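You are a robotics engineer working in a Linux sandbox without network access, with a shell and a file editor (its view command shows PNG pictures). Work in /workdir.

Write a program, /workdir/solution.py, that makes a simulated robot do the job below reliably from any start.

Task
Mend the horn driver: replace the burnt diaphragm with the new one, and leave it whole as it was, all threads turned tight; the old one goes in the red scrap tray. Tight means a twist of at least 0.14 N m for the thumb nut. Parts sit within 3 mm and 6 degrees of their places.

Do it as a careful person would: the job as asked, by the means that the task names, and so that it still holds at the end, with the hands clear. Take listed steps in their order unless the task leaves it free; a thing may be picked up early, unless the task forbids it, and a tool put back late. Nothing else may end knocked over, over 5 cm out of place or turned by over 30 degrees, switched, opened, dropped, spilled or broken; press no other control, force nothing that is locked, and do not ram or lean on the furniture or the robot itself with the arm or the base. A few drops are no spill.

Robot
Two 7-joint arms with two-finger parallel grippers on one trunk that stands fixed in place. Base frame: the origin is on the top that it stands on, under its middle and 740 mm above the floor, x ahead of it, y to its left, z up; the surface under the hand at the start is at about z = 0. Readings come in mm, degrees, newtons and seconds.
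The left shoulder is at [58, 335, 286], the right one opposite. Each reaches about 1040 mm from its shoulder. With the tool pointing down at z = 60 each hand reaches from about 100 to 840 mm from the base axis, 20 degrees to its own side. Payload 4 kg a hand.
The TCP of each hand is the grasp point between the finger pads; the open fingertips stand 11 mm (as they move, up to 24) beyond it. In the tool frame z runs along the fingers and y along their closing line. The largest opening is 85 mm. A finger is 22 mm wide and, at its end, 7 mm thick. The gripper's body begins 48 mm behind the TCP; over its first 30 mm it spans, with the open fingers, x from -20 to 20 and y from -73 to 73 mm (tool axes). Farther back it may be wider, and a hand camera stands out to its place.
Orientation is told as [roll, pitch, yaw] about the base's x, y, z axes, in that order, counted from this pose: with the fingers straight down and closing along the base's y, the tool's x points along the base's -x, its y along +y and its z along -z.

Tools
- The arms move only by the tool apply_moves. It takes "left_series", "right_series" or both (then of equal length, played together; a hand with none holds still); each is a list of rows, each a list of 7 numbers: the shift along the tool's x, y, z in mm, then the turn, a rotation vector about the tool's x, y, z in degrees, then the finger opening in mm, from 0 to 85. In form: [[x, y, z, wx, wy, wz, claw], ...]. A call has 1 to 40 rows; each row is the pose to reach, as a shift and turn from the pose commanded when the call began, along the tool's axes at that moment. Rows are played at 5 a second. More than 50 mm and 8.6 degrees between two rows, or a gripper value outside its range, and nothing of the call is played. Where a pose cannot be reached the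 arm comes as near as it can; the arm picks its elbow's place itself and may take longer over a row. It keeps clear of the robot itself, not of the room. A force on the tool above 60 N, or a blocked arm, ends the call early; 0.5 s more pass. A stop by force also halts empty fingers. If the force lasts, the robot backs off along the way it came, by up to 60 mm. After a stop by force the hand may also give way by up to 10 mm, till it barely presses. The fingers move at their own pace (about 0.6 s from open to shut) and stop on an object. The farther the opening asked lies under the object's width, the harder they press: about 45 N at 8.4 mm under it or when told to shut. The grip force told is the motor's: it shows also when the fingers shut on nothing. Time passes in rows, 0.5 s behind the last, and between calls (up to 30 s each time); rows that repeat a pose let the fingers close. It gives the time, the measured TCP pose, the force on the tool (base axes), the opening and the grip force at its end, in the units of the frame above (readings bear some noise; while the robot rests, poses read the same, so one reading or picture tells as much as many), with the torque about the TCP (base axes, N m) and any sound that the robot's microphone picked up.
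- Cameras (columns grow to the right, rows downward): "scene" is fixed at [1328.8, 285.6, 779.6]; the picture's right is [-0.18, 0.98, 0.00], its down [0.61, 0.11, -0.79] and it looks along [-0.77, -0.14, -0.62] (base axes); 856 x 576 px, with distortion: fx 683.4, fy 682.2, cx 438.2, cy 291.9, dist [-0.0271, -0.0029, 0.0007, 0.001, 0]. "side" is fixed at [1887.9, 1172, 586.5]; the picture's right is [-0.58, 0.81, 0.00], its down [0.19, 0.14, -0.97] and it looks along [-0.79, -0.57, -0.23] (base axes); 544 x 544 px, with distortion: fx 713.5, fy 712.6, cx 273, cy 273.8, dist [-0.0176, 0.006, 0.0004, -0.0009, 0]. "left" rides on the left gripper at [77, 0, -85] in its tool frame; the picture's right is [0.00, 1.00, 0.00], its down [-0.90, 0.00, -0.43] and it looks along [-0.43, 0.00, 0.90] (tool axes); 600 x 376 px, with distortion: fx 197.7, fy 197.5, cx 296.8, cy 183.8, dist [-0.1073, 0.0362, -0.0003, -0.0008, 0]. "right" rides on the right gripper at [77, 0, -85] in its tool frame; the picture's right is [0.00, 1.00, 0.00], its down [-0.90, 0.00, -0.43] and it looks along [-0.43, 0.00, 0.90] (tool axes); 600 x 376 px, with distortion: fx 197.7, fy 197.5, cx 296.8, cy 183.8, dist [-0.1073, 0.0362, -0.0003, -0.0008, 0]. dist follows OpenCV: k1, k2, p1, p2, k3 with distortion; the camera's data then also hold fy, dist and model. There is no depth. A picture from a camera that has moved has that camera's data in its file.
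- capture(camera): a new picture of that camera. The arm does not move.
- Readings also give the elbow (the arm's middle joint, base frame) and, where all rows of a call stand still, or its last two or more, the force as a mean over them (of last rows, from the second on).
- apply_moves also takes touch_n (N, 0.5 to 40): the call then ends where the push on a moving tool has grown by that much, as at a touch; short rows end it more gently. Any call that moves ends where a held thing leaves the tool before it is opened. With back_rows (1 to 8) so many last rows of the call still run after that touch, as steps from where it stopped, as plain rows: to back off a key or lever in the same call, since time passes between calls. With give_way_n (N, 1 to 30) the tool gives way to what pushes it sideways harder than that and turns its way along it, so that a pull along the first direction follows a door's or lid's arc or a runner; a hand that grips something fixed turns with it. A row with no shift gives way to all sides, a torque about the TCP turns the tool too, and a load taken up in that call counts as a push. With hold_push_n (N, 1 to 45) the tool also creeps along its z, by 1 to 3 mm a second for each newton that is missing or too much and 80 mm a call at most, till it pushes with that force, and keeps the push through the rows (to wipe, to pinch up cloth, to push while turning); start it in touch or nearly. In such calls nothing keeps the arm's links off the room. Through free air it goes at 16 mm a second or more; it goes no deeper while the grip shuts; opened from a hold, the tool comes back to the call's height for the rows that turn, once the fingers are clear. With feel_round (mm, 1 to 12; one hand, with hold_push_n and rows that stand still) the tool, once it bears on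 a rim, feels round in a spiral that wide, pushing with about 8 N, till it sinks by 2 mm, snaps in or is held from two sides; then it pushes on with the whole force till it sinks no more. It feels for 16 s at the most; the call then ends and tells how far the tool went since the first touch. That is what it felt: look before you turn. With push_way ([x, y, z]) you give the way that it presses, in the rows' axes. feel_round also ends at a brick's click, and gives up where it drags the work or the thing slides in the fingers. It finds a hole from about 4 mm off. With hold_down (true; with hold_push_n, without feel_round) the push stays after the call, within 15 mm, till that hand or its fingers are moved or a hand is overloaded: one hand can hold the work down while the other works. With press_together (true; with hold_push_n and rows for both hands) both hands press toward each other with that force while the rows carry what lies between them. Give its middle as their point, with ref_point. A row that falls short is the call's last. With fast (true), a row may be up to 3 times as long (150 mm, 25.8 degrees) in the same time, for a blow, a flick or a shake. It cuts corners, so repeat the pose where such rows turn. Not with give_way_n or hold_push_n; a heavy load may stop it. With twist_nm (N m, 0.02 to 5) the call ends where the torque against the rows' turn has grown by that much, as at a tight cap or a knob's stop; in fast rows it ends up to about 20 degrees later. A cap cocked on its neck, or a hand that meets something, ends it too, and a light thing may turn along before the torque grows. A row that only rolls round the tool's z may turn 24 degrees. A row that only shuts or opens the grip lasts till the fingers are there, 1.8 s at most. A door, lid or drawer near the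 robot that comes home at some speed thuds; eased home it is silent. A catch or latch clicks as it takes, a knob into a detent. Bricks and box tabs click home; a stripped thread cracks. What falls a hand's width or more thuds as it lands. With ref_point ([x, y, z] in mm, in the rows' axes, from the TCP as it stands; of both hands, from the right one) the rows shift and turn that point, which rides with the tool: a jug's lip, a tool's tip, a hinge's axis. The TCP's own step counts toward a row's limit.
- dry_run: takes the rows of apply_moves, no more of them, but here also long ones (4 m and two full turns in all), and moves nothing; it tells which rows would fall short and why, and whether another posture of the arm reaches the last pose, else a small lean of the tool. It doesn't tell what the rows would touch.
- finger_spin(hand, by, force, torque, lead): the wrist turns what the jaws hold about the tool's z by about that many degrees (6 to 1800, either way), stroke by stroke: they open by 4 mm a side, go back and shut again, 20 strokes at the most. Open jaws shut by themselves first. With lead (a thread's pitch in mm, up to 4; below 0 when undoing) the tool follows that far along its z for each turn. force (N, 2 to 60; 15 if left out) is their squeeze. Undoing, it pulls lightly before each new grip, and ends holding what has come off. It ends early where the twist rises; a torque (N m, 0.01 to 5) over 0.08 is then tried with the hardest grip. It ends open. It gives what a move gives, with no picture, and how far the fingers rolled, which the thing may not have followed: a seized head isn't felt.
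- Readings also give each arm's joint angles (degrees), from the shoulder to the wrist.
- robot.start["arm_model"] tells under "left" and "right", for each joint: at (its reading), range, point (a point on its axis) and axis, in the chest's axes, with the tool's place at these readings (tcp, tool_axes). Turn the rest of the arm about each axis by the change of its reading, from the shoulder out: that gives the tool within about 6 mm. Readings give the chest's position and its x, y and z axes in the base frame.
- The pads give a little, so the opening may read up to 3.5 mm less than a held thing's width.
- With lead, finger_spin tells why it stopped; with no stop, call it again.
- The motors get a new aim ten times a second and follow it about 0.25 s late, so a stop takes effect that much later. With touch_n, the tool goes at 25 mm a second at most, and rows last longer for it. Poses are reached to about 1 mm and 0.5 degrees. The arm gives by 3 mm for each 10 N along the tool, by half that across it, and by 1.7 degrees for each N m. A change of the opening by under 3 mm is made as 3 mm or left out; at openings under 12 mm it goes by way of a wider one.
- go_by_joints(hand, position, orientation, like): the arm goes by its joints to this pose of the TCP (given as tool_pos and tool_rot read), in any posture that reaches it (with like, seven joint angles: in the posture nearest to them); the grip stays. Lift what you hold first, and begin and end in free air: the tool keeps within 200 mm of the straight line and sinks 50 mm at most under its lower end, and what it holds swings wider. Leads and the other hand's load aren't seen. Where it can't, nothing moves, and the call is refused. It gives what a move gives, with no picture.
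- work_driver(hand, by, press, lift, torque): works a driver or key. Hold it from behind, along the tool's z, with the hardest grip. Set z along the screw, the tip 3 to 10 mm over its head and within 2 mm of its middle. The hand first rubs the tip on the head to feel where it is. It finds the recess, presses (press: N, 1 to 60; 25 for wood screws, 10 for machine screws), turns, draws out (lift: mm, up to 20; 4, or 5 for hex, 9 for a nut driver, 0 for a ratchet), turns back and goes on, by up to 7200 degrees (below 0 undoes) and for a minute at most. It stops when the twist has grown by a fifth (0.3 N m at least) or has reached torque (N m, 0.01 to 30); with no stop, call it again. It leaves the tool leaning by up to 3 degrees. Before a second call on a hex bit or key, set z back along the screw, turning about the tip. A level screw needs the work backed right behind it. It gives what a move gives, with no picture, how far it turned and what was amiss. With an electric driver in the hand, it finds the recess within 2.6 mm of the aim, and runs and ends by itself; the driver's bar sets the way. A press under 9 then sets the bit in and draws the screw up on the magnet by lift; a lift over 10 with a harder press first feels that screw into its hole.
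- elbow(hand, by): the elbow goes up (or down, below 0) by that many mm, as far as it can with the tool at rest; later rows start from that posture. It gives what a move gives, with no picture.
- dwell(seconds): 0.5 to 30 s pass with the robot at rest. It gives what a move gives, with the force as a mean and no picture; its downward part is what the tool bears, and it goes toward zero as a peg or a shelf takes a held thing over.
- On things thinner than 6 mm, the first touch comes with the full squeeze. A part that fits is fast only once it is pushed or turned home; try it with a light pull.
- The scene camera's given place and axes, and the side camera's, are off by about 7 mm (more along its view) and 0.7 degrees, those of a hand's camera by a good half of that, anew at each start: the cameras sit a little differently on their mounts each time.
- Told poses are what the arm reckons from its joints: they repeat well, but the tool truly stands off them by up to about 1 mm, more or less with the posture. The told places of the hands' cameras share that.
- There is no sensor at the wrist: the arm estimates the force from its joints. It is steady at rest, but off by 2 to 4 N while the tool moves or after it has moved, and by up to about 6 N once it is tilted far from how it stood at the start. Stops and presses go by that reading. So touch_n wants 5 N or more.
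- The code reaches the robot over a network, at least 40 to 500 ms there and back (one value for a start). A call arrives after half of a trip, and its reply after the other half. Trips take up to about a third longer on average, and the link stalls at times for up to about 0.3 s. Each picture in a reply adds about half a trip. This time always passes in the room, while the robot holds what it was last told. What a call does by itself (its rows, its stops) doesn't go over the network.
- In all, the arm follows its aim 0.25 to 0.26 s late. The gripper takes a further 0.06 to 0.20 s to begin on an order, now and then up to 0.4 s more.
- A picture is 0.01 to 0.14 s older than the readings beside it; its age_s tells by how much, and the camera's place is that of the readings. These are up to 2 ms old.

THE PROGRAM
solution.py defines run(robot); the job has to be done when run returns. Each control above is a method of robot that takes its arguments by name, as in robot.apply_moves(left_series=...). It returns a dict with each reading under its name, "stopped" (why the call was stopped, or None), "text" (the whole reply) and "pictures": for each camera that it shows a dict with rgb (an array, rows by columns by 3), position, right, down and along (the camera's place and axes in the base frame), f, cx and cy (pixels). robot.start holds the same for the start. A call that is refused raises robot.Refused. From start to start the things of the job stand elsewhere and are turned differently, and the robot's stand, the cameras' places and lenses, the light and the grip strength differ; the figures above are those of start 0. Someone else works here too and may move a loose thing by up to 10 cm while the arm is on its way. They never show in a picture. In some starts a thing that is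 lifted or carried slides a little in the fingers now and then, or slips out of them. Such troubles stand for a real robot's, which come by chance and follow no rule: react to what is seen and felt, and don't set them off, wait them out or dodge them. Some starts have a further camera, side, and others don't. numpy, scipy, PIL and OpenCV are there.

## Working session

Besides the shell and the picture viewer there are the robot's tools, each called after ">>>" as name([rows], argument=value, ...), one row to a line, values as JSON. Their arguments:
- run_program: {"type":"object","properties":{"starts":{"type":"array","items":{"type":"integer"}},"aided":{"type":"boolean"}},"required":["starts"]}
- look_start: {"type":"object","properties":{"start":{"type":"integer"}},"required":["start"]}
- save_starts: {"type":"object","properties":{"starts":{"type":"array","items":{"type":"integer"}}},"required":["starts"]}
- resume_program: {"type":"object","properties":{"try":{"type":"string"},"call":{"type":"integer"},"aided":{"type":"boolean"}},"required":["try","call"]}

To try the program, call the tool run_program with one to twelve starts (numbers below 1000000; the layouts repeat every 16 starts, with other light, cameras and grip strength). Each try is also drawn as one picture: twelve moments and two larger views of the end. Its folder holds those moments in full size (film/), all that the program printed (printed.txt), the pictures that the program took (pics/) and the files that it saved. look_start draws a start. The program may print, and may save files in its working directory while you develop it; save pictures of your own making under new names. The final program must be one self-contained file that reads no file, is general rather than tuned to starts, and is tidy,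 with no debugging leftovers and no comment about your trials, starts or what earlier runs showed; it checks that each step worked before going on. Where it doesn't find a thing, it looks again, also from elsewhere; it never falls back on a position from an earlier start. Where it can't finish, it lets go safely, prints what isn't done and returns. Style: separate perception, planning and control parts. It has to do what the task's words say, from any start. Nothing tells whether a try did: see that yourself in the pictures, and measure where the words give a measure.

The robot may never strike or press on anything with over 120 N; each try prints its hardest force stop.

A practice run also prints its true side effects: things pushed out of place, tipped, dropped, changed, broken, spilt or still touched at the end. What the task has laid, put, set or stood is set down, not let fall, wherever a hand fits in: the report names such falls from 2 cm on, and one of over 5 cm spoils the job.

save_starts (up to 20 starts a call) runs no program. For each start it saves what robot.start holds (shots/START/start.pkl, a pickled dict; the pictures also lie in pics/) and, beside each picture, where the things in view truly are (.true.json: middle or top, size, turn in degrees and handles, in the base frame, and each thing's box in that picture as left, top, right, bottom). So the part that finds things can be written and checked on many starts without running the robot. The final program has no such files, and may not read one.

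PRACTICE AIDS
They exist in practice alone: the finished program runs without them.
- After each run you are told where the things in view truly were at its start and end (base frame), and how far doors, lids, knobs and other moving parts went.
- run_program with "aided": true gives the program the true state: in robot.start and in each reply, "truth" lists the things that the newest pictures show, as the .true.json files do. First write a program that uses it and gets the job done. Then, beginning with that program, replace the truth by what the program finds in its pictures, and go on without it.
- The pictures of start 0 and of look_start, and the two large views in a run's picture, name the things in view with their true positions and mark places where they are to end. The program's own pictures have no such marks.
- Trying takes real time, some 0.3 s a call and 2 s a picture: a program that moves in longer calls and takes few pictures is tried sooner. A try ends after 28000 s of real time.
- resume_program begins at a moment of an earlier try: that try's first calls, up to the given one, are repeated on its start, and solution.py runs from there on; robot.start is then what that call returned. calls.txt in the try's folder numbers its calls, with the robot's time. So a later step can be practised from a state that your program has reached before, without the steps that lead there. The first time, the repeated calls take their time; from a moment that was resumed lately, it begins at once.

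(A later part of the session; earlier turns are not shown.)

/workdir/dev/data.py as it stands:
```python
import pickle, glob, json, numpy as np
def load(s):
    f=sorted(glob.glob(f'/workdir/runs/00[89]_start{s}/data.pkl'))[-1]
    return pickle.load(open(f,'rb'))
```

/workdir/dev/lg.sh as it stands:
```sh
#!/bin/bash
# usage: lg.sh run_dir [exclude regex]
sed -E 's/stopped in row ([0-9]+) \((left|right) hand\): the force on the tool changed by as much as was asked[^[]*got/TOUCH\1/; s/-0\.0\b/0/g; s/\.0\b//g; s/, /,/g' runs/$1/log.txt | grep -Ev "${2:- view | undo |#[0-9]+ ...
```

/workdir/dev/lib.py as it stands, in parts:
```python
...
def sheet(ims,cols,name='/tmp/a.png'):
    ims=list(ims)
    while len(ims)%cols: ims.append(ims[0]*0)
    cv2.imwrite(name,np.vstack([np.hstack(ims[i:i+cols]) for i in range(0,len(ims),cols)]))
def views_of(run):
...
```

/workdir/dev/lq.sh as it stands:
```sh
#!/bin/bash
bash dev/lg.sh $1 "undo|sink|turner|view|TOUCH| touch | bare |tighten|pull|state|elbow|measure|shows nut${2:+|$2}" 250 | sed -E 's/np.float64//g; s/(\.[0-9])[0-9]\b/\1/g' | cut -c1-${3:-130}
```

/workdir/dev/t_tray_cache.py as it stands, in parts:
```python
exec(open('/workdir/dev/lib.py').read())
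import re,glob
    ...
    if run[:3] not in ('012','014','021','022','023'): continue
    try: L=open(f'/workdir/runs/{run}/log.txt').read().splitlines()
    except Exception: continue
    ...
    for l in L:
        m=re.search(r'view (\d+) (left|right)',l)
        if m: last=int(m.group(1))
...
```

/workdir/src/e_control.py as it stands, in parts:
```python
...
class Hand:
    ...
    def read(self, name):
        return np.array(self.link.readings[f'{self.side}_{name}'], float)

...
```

```bash
cd /workdir && bash dev/lq.sh 025_start103 "" 170 | sed -n '/screw on thumb nut 3/,$p' | head -90
```

```text
  983.7 STEP screw on thumb nut 3
  983.7 move thumb nut 3 left 91.6 True [290.9,475.6,41,-66.2,0,0] 4
  985.5 spot thumb nut 3 [290.9,475.5,0] 0.9
  987.2 nut [291.4,475.2,0] 0 [291.5,474.8,21.1] 0 0.8 1 2.8
  987.2 nut [283.7,486.7,6.0] 75 [291.5,474.8,21.1] 0 0.6 0.4 1.8
  987.2 nut [282.3,489.6,10.8] 90 [291.5,474.8,21.1] 0 0.6 0.4 1.7
  987.2 nut [292.7,472.3,28] 180 [291.5,474.8,21.1] 0 0.7 0.3 1.8
  987.2 move thumb nut 3 left 91.6 True [291.4,475.2,41,-60,0,0] 4
  993.1 grasp thumb nut 3 21.4 33.6
  996.4 TROUBLE the thumb nut 3 slipped out of the fingers 
 1002.5 search thumb nut 3 [0.8,0,0.8] [[320,340],[-100,-800],[320,365]]
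 1006.7 search thumb nut 3 [0.8,0,0.7] [[325,340],[-100,-800],[320,365]]
 1006.7 move thumb nut 3 left 76.1 True [325,340,41,-150.9,0,0] 4
 1010.7 spot thumb nut 3 [315.9,351.9,0] 0.1
 1010.7 spot thumb nut 3 [312.9,363.9,0] 0.5
 1012.5 nut [320.6,362.4,55.5] 0 [320.7,362.5,82.4] None 0.7 0.8 2.4
 1012.5 nut [300.3,359.9,74.7] 75 [320.7,362.5,82.4] None 0.5 0.4 1.6
 1012.5 nut [301.9,368.9,80.9] 90 [320.7,362.5,82.4] None 0.5 0.3 1.4
 1012.5 nut [320.6,362.4,100.4] 180 [320.7,362.5,82.4] None 0.7 0.7 2.2
 1012.5 move thumb nut 3 left 81.1 True [320.6,362.4,96.5,-165,0,0] 4
 1018.2 grasp thumb nut 3 21.8 41.3
 1019.3 TROUBLE the thumb nut 3 is caught 
 1023 move thumb nut 3 left 81.8 True [318.9,363.1,95.5,-179.7,0.0,0.4] 4
 1024.7 spot thumb nut 3 [318.6,363.1,54.5] 0.8
 1026.4 nut [319.1,363.4,56.0] 0 [318.8,363.3,81.8] None 0.7 0.7 2.2
 1026.4 nut [301.5,352.7,74.8] 75 [318.8,363.3,81.8] None 0.5 0.5 1.6
 1026.4 nut [335.9,361.6,72.2] 90 [318.8,363.3,81.8] None 0.5 0.4 1.4
 1026.4 nut [319.0,363.4,100.5] 180 [318.8,363.3,81.8] None 0.7 0.6 2.1
 1026.4 move thumb nut 3 left 83.1 True [319.1,363.4,97.0,-180,0,0] 4
 1032.8 grasp thumb nut 3 21.4 41
 1033.9 TROUBLE the thumb nut 3 is caught 
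 1037.8 move thumb nut 3 left 82.1 True [318.7,362.5,95.8,-180.4,-0.1,0] 4
 1039.4 spot thumb nut 3 [317.6,362.4,54.8] 0.8
 1041.2 nut [318.4,362.5,55.4] 0 [318.1,362.5,81.0] None 0.7 0.8 2.3
 1041.2 nut [303.3,347.6,73.3] 75 [318.1,362.5,81.0] None 0.5 0.4 1.5
 1041.2 nut [331.8,364.8,66.6] 90 [318.1,362.5,81.0] None 0.5 0.4 1.5
 1041.2 nut [318.1,362.5,99.1] 180 [318.1,362.5,81.0] None 0.7 0.8 2.2
 1041.2 move thumb nut 3 left 82.9 True [318.4,362.5,96.4,-180,0,0] 4
 1047 grasp thumb nut 3 21.4 33.1
 1048.1 TROUBLE the thumb nut 3 is caught 
 1051.7 move thumb nut 3 left 82.6 True [317.7,362,95.5,-180.1,-0.1,-0.1] 4
 1053.4 spot thumb nut 3 [317.7,361.9,54.5] 0.8
 1055.1 nut [317.9,361.7,56.3] 0 [317.6,361.9,82.0] None 0.7 0.8 2.3
 1055.1 nut [301.9,348.7,74.3] 75 [317.6,361.9,82.0] None 0.5 0.4 1.5
 1055.1 nut [335.6,360.6,73.9] 90 [317.6,361.9,82.0] None 0.5 0.4 1.5
 1055.1 nut [317.8,361.8,100.5] 180 [317.6,361.9,82.0] None 0.7 0.8 2.2
 1055.1 move thumb nut 3 left 83.7 True [317.9,361.7,97.3,-180,0,0] 4
 1061.1 grasp thumb nut 3 21.4 33.2
 1062.2 TROUBLE the thumb nut 3 is caught 
 1065.8 move thumb nut 3 left 83.8 True [317.4,361.5,96.8,-165.2,0,0] 4
 1067.4 spot thumb nut 3 [317.4,361.4,55.8] 0.8
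 1069.2 nut [317.3,361.6,56] 0 [317.3,361.6,82.9] None 0.6 0.9 2.3
 1069.2 nut [297.4,368.7,73.6] 75 [317.3,361.6,82.9] None 0.5 0.4 1.5
 1069.2 nut [312.7,343.9,81.4] 90 [317.3,361.6,82.9] None 0.5 0.3 1.4
 1069.2 nut [317.2,361.6,101.0] 180 [317.3,361.6,82.9] None 0.6 0.8 2.1
 1069.2 move thumb nut 3 left 84.1 True [317.3,361.6,97,-165,0,0] 4
 1075 grasp thumb nut 3 21.8 35.2
 1076.2 TROUBLE the thumb nut 3 is caught 
 1079.8 move thumb nut 3 left 83.8 True [316.7,361.6,96.1,-164.8,0.1,0.0] 4
 1081.5 spot thumb nut 3 [316.6,361.6,55.1] 0.8
 1083.2 nut [316.9,361.6,56.2] 0 [316.6,361.7,82.8] None 0.6 0.8 2.3
 1083.2 nut [308.4,343.1,73.8] 75 [316.6,361.7,82.8] None 0.5 0.4 1.5
 1083.2 nut [309.3,345.1,81.7] 90 [316.6,361.7,82.8] None 0.5 0.3 1.3
 1083.2 nut [316.9,361.6,101.0] 180 [316.6,361.7,82.8] None 0.7 0.7 2.1
 1083.2 move thumb nut 3 left 84.5 True [316.9,361.6,97.2,-165,0,0] 4
 1089.1 grasp thumb nut 3 21.8 33.6
 1090.2 TROUBLE the thumb nut 3 is caught 
 1093.8 move thumb nut 3 left 84.3 True [316.1,361.8,96.3,-164.9,0.1,0.0] 4
 1095.4 spot thumb nut 3 [316.1,361.8,55.4] 0.8
 1097.2 nut [316.1,362.0,55.6] 0 [315.7,362.0,81.6] None 0.6 0.8 2.2
 1097.2 nut [300.5,348.3,73.7] 75 [315.7,362.0,81.6] None 0.5 0.5 1.6
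 1097.2 nut [305.6,346.3,81.5] 90 [315.7,362.0,81.6] None 0.5 0.3 1.4
 1097.2 nut [316.0,361.9,100.5] 180 [315.7,362.0,81.6] None 0.7 0.7 2.1
 1097.2 move thumb nut 3 left 84.5 True [316.1,362.0,96.6,-165,0,0] 4
 1103 grasp thumb nut 3 21.8 33.5
 1104.2 TROUBLE the thumb nut 3 is caught 
```

```bash
cd /workdir && bash dev/lg.sh 025_start106 "undo|turner|bare|state|elbow" 420 | sed -n '/STEP fit the new/,/screw on thumb nut 2/p' | sed -E 's/np.float64//g' | grep -v "move \|disc \|spot " | cut -c1-330 | head -90
```

```text
  597.7 STEP fit the new diaphragm
  601.4    #206 view 35 right [646,-440,106,-150] j3 -11 
  603.6    #208 view 36 right [694,-412,80,-150] j3 -10 
  603.6 shine 219.46 50.36
  608.4 sink [-0.68,-0.1,0]
  610.4 grasp new diaphragm 49.6 35.8
  621.3    #214 view 37 right [326,309,123,-18] j3 -36 
  621.3 held diaphragm [-0.58,-0.04,26.21] [-1.59,0.16,0.75] [0,0.47,3.2] 0.69
  621.3 measure horn driver [264.72,326.08,0] 154.01 0.97 152.82 0.74
  626.2 sink [-0.5,-0.78,0]
  628.3 sink [0.1,0.62,0]
  633    #219 apply_moves TOUCH9
  633 touch TOUCH9 1.57 [1.6,-0.6,-0.3]
  634.6    #220 apply_moves TOUCH4
  634.6 touch TOUCH4 1.57 [1.5,-0.3,0]
  634.6 fit new diaphragm [0.02,0.1,1.57] [1.5,-0.3,0]
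  639.4    #224 view 38 right [310,323,120,-2] j3 -38 
  639.4 measure horn driver [264.87,325.78,0] 154.93 0.97 153.01 0.84
  639.4 seated [-0.56,0.64,0] 1
  639.4 STEP fit the cover
  642.3    #226 view 39 right [280,176,95,0] j3 -42 
  644.4    #228 view 40 right [229,175,67,0] j3 -40 
  648.9 sink [-0.31,-0.68,0]
  650.2 grasp cover 60.7 28.9
  655.5    #234 view 41 right [355,297,150,-17] j3 -36 
  655.5 held cover [0.32,0.07,28.61] [-0.5,0.02,-0.08] [0,0.04,0.3] 0.86
  655.5 measure horn driver [264.64,325.75,0] 154.37 0.97 152.93 0.65
  659.7 sink [0.15,-0.09,0]
  663.8    #237 apply_moves TOUCH17
  663.8 touch TOUCH17 0.87 [2.5,-1.4,-0.5]
  663.8 fit cover [0.37,0.44,0.87] [2.5,-1.4,-0.5]
  668.5    #241 view 42 right [310,324,120,-2] j3 -36 
  668.5 measure horn driver [264.29,325.87,0] 34 0.93 33.37 0.86
  668.5 STEP screw on thumb nut 1
  671.7    #243 view 43 right [385,107,103,-10] j3 -40 
  673.8    #245 view 44 right [334,115,77,-10] j3 -39 
  673.8 nut [335.15,114.62,0] 0 [335.89,114.59,20.39] 0 0.85 0.93 2.72
  673.8 nut [322.41,115.26,6.03] 75 [335.89,114.59,20.39] 0 0.66 0.35 1.68
  673.8 nut [319.25,115.55,10.8] 90 [335.89,114.59,20.39] 0 0.67 0.34 1.68
  673.8 nut [338.94,114.34,28] 180 [335.89,114.59,20.39] 0 0.74 0.34 1.81
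  678.6 sink [0.55,0.22,0]
  679.9 grasp thumb nut 1 21.8 29.5
  682    #249 apply_moves stopped in row 5 (right hand): the held thing left the tool; the commanded pose is now the measured one stopped in row 5 (right hand): the held thing left the tool; the commanded pose is now the measured one
  682 TROUBLE the thumb nut 1 slipped out of the fingers 
  689    #253 view 45 right [304,64,200,-122] j3 -16 
  689 search thumb nut 1 [0.79,0,0] [[335,115],[630,-195],[235,280]]
  693.5    #255 view 46 right [390,94,230,-22] j3 -39 
  693.5 search thumb nut 1 [0.77,0,0] [[335,115],[-100,-800],[-100,-800]]
  696    #257 view 47 right [378,89,103,-30] j3 -33 
  698    #259 view 48 right [333,112,76,-30] j3 -32 
  698 nut [332.84,111.86,0] 0 [333.5,111.5,20.47] 0 0.85 1 2.8
  698 nut [320.41,117.75,6.03] 75 [333.5,111.5,20.47] 0 0.67 0.35 1.68
  698 nut [319.22,118.25,10.8] 90 [333.5,111.5,20.47] 0 0.68 0.31 1.67
  698 nut [337.16,109.28,28] 180 [333.5,111.5,20.47] 0 0.74 0.37 1.86
  702.8 sink [-0.16,0.56,0]
  704.2 grasp thumb nut 1 21.8 30.6
  709    #265 view 49 right [309,322,138,-5] j3 -35 
  709 held thumb nut [0.42,0.02,41.1] [-0.39,-0.01,0.02] [0,-0.03,0] 1
  709 measure horn driver [264.34,325.89,0] 33.76 0.94 34 0.86
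  713.4 sink [-0.45,-0.31,0]
  715.5 sink [-0.05,-0.31,0]
  718.5    #269 apply_moves TOUCH11
  718.5 touch TOUCH11 0.03 [1.2,-0.1,-0.6]
  718.5 fit thumb nut 1 [-0.12,0.01,0.03] [1.2,-0.1,-0.6]
  724.1 started [240.4,360.8,102.6,-194.8,0.24,-0.27] [1.1,-2,5.3] [-0.16,0.25,0]
  726.2 pull None 0 [1.6,0.5,-3.7]
  739.1 tighten 1802.1 190.4 False 0 [240.5,360.8,96,-195]
  748.7 tighten 1611.4 190.7 False 0 [240.5,360.9,101.9,-194.8]
  758.5 tighten 1421.9 189.5 False 0 [241,360.9,102.3,-194.5]
  767.9 tighten 1231.8 190.1 False 0 [241,360.9,100.5,-194.7]
  777.7 tighten 1042.1 189.7 False 0 [240.4,361.1,101.3,-194.6]
  788.5 tighten 852 190.1 False 0 [240.7,361,99.8,-194.6]
  797.6 tighten 662.2 189.8 False 0 [240,361.1,102.1,-194.7]
  808.4 tighten 471.9 190.3 False 0 [241,360.9,98.6,-194.8]
  818.1 tighten 281.4 190.5 False 0 [240.8,360.8,98.3,-194.9]
  838.6    #292 finger_spin the twist at the wrist rose to the torque asked for fingers rolled: 91 | strokes: 3 | stopped: the twist at the wrist rose to the torque asked for
  838.6 tighten 235.9 45.5 True 1 [241.1,360.6,98.2,-50]
  853.1    #294 finger_spin the twist at the wrist rose to the torque asked for fingers rolled: 17 | strokes: 2 | stopped: the twist at the wrist rose to the torque asked for
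  853.1 tighten 218.6 17.3 True 2 [241.2,360.7,97.7,-21.9]
  856.1 STEP screw on thumb nut 2
```

```bash
cd /workdir && cat > /tmp/t.py <<'E'
exec(open('/workdir/dev/lib.py').read())
ims=[]
for run,idx in (('025_start106',(37,38,41)),('025_start105',None)):
    V=views_of(run)
    if idx is None:
        import re
        L=open(f'/workdir/runs/{run}/log.txt').read()
        a=L.index('STEP fit the new'); ns=[int(x) for x in re.findall(r'view (\d+)',L[a:L.index('STEP screw on thumb nut 1')])]
        s=L[a:]; k=int(re.findall(r'view (\d+)',s[:s.index('seated')])[-1]); idx=(k-1,k,ns[-2])
    for i in idx:
        v=V[i]
        ims.append(cv2.resize(np.uint8(v.rgb)[60:330,165:435,::-1],None,fx=2,fy=2,interpolation=cv2.INTER_CUBIC))
sheet(ims,3)
E
python3 /tmp/t.py; for r in runs/025_* runs/021_*; do echo $r; grep -E "fit new|seated|held diaphragm" $r/log.txt | sed -n '/^/p' | tail -3 | cut -c1-110; done; cat runs/025_start106/*.txt | grep -i -E "mov|went|turn" | grep -v "^ " | head
```

```text
runs/025_start100
  546.0 held diaphragm [-0.01, 0.0, 26.33] [-0.41, -0.17, -0.47] [-0.0, -0.03, -0.1] 0.93
  556.3 fit new diaphragm [0.24, 0.18, 0.64] [0.5, 0.9, 0.5]
  560.6 seated [0.06, 0.49, 0.0] 0.75
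runs/025_start101
  603.0 held diaphragm [-0.42, -0.03, 26.4] [-0.02, -0.17, -0.9] [-0.0, -0.22, 1.07] 0.89
  609.3 fit new diaphragm [-0.03, 0.26, 0.5] [-2.1, -1.8, 0.9]
  613.5 seated [0.5, 0.58, 0.0] 0.93
runs/025_start102
  562.0 held diaphragm [0.11, -0.01, 26.25] [-0.48, -0.01, -0.14] [-0.0, -0.08, -0.62] 0.93
  570.9 fit new diaphragm [-0.61, 0.11, 1.39] [2.3, -0.4, 1.4]
  575.5 seated [-0.67, 0.66, 0.0] 0.86
runs/025_start103
  618.3 held diaphragm [-0.02, -0.01, 26.3] [-0.24, -0.04, -0.47] [0.0, -0.02, -0.04] 0.98
  624.5 fit new diaphragm [0.58, 0.35, 0.57] [0.2, -1.0, 0.3]
  628.6 seated [0.38, 0.48, 0.0] 1.0
runs/025_start104
  559.0 held diaphragm [0.01, 0.0, 26.62] [-0.08, 0.15, -0.64] [0.0, -0.08, -0.08] 1.0
  571.8 fit new diaphragm [0.5, 0.55, 2.02] [0.8, -0.5, 2.5]
  595.9 seated [0.49, 1.41, 0.0] 1.0
runs/025_start105
  545.3 held diaphragm [-0.02, 0.01, 26.5] [0.17, 0.3, -0.19] [-0.0, -0.07, -0.01] 0.91
  552.5 fit new diaphragm [-0.49, 0.44, 3.49] [-1.0, 0.4, 4.5]
  569.4 seated [-1.17, 0.14, 0.0] 0.75
runs/025_start106
  621.3 held diaphragm [-0.58, -0.04, 26.21] [-1.59, 0.16, 0.75] [-0.0, 0.47, 3.2] 0.69
  634.6 fit new diaphragm [0.02, 0.1, 1.57] [1.5, -0.3, 0.0]
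  639.4 seated [-0.56, 0.64, 0.0] 1.0
runs/025_start107
  872.1 held diaphragm [0.58, 0.0, 27.2] [-0.04, -0.11, -0.73] [0.0, -0.23, 1.69] 0.89
  882.5 fit new diaphragm [-0.29, 0.12, 1.13] [-0.3, 0.1, 1.8]
  887.0 seated [-0.72, 0.31, 0.0] 0.93
runs/021_start16
  628.6 held diaphragm [0.06, 0.0, 26.6] [-0.29, -0.28, -0.34] [-0.0, -0.45, -0.01] 0.91
  639.0 fit new diaphragm [0.47, 0.14, 2.04] [2.1, -2.5, -1.3]
  662.5 seated [-0.71, 0.4, 0.0] 1.0
runs/021_start17
  587.1 held diaphragm [-0.15, -0.03, 26.41] [0.13, 0.29, -0.88] [0.0, -0.25, -0.05] 0.91
  594.0 fit new diaphragm [-0.1, 0.03, 0.57] [1.5, 2.0, 1.2]
  598.5 seated [-0.38, 0.2, 0.0] 1.0
runs/021_start18
  672.6 held diaphragm [0.68, -0.01, 26.6] [-0.4, 0.03, -0.54] [0.0, -0.13, -0.74] 0.93
  683.0 fit new diaphragm [0.52, 0.39, 0.84] [-1.2, 1.1, 1.3]
  687.6 seated [0.14, 0.6, 0.0] 1.0
runs/021_start19
  574.2 held diaphragm [-0.22, 0.01, 27.36] [-0.17, -0.2, -0.3] [-0.0, -0.04, 2.75] 0.98
  588.1 fit new diaphragm [0.07, 0.18, 1.65] [0.3, 1.8, -0.2]
  593.5 seated [-0.34, 0.22, 0.0] 1.0
runs/021_start20
  563.9 held diaphragm [0.03, 0.0, 26.77] [-0.23, -0.14, -0.15] [0.0, -0.05, -0.27] 0.93
  570.3 fit new diaphragm [-0.0, -0.12, 0.88] [-1.9, -1.9, 3.4]
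  574.7 seated [-0.08, 0.49, 0.0] 0.93
runs/021_start21
  686.2 held diaphragm [-0.47, -0.01, 26.5] [-0.08, -0.04, -0.71] [-0.0, -0.54, -0.66] 0.91
  695.9 fit new diaphragm [0.23, 0.91, 0.8] [0.6, -0.9, 1.5]
  700.8 seated [0.13, 1.27, 0.0] 0.93
runs/021_start26
  608.8 held diaphragm [-0.27, 0.03, 26.83] [-0.5, -0.25, -0.28] [-0.0, 0.04, -0.04] 0.94
  616.1 fit new diaphragm [-0.38, 0.64, 0.55] [2.5, -2.9, 1.6]
  620.8 seated [-0.32, 0.83, 0.0] 1.0
runs/021_start27
  593.4 held diaphragm [-0.17, -0.01, 26.4] [0.06, -0.19, -0.68] [0.0, -0.11, 1.01] 0.94
  600.0 fit new diaphragm [0.37, 0.55, 0.88] [-0.9, -1.8, 3.0]
  604.4 seated [0.22, 0.61, 0.0] 0.82
runs/021_start28
  471.9 held diaphragm [0.31, -0.02, 26.5] [-0.68, 0.44, -0.09] [-0.0, -0.42, 0.17] 1.0
runs/021_start29
  672.6 held diaphragm [-0.1, 0.0, 26.7] [-0.05, -0.12, -0.71] [-0.0, -0.11, -0.54] 0.77
  679.4 fit new diaphragm [0.5, -0.23, 0.7] [1.3, -2.0, 3.1]
  684.0 seated [0.23, -0.14, 0.0] 0.82
runs/021_start30
  601.7 held diaphragm [0.37, -0.01, 26.3] [0.0, -0.02, -0.51] [-0.0, -0.12, 0.25] 0.97
  608.2 fit new diaphragm [-0.2, -0.37, 0.71] [1.3, -1.0, 0.4]
  612.6 seated [-0.69, -0.29, 0.0] 0.93
runs/021_start31
  620.6 held diaphragm [0.42, 0.0, 26.2] [-0.24, -0.07, -0.83] [-0.0, -0.19, 1.29] 0.93
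  627.4 fit new diaphragm [0.62, 0.29, 0.73] [-0.5, -0.4, 1.7]
  632.2 seated [0.06, 0.79, 0.0] 0.96
2 1.9 s apply_moves
4 3.8 s apply_moves
5 7.3 s apply_moves
7 9.5 s apply_moves
9 13.2 s apply_moves
11 16.0 s apply_moves
13 22.0 s apply_moves
15 26.1 s apply_moves
17 30.1 s apply_moves
19 34.1 s apply_moves
```

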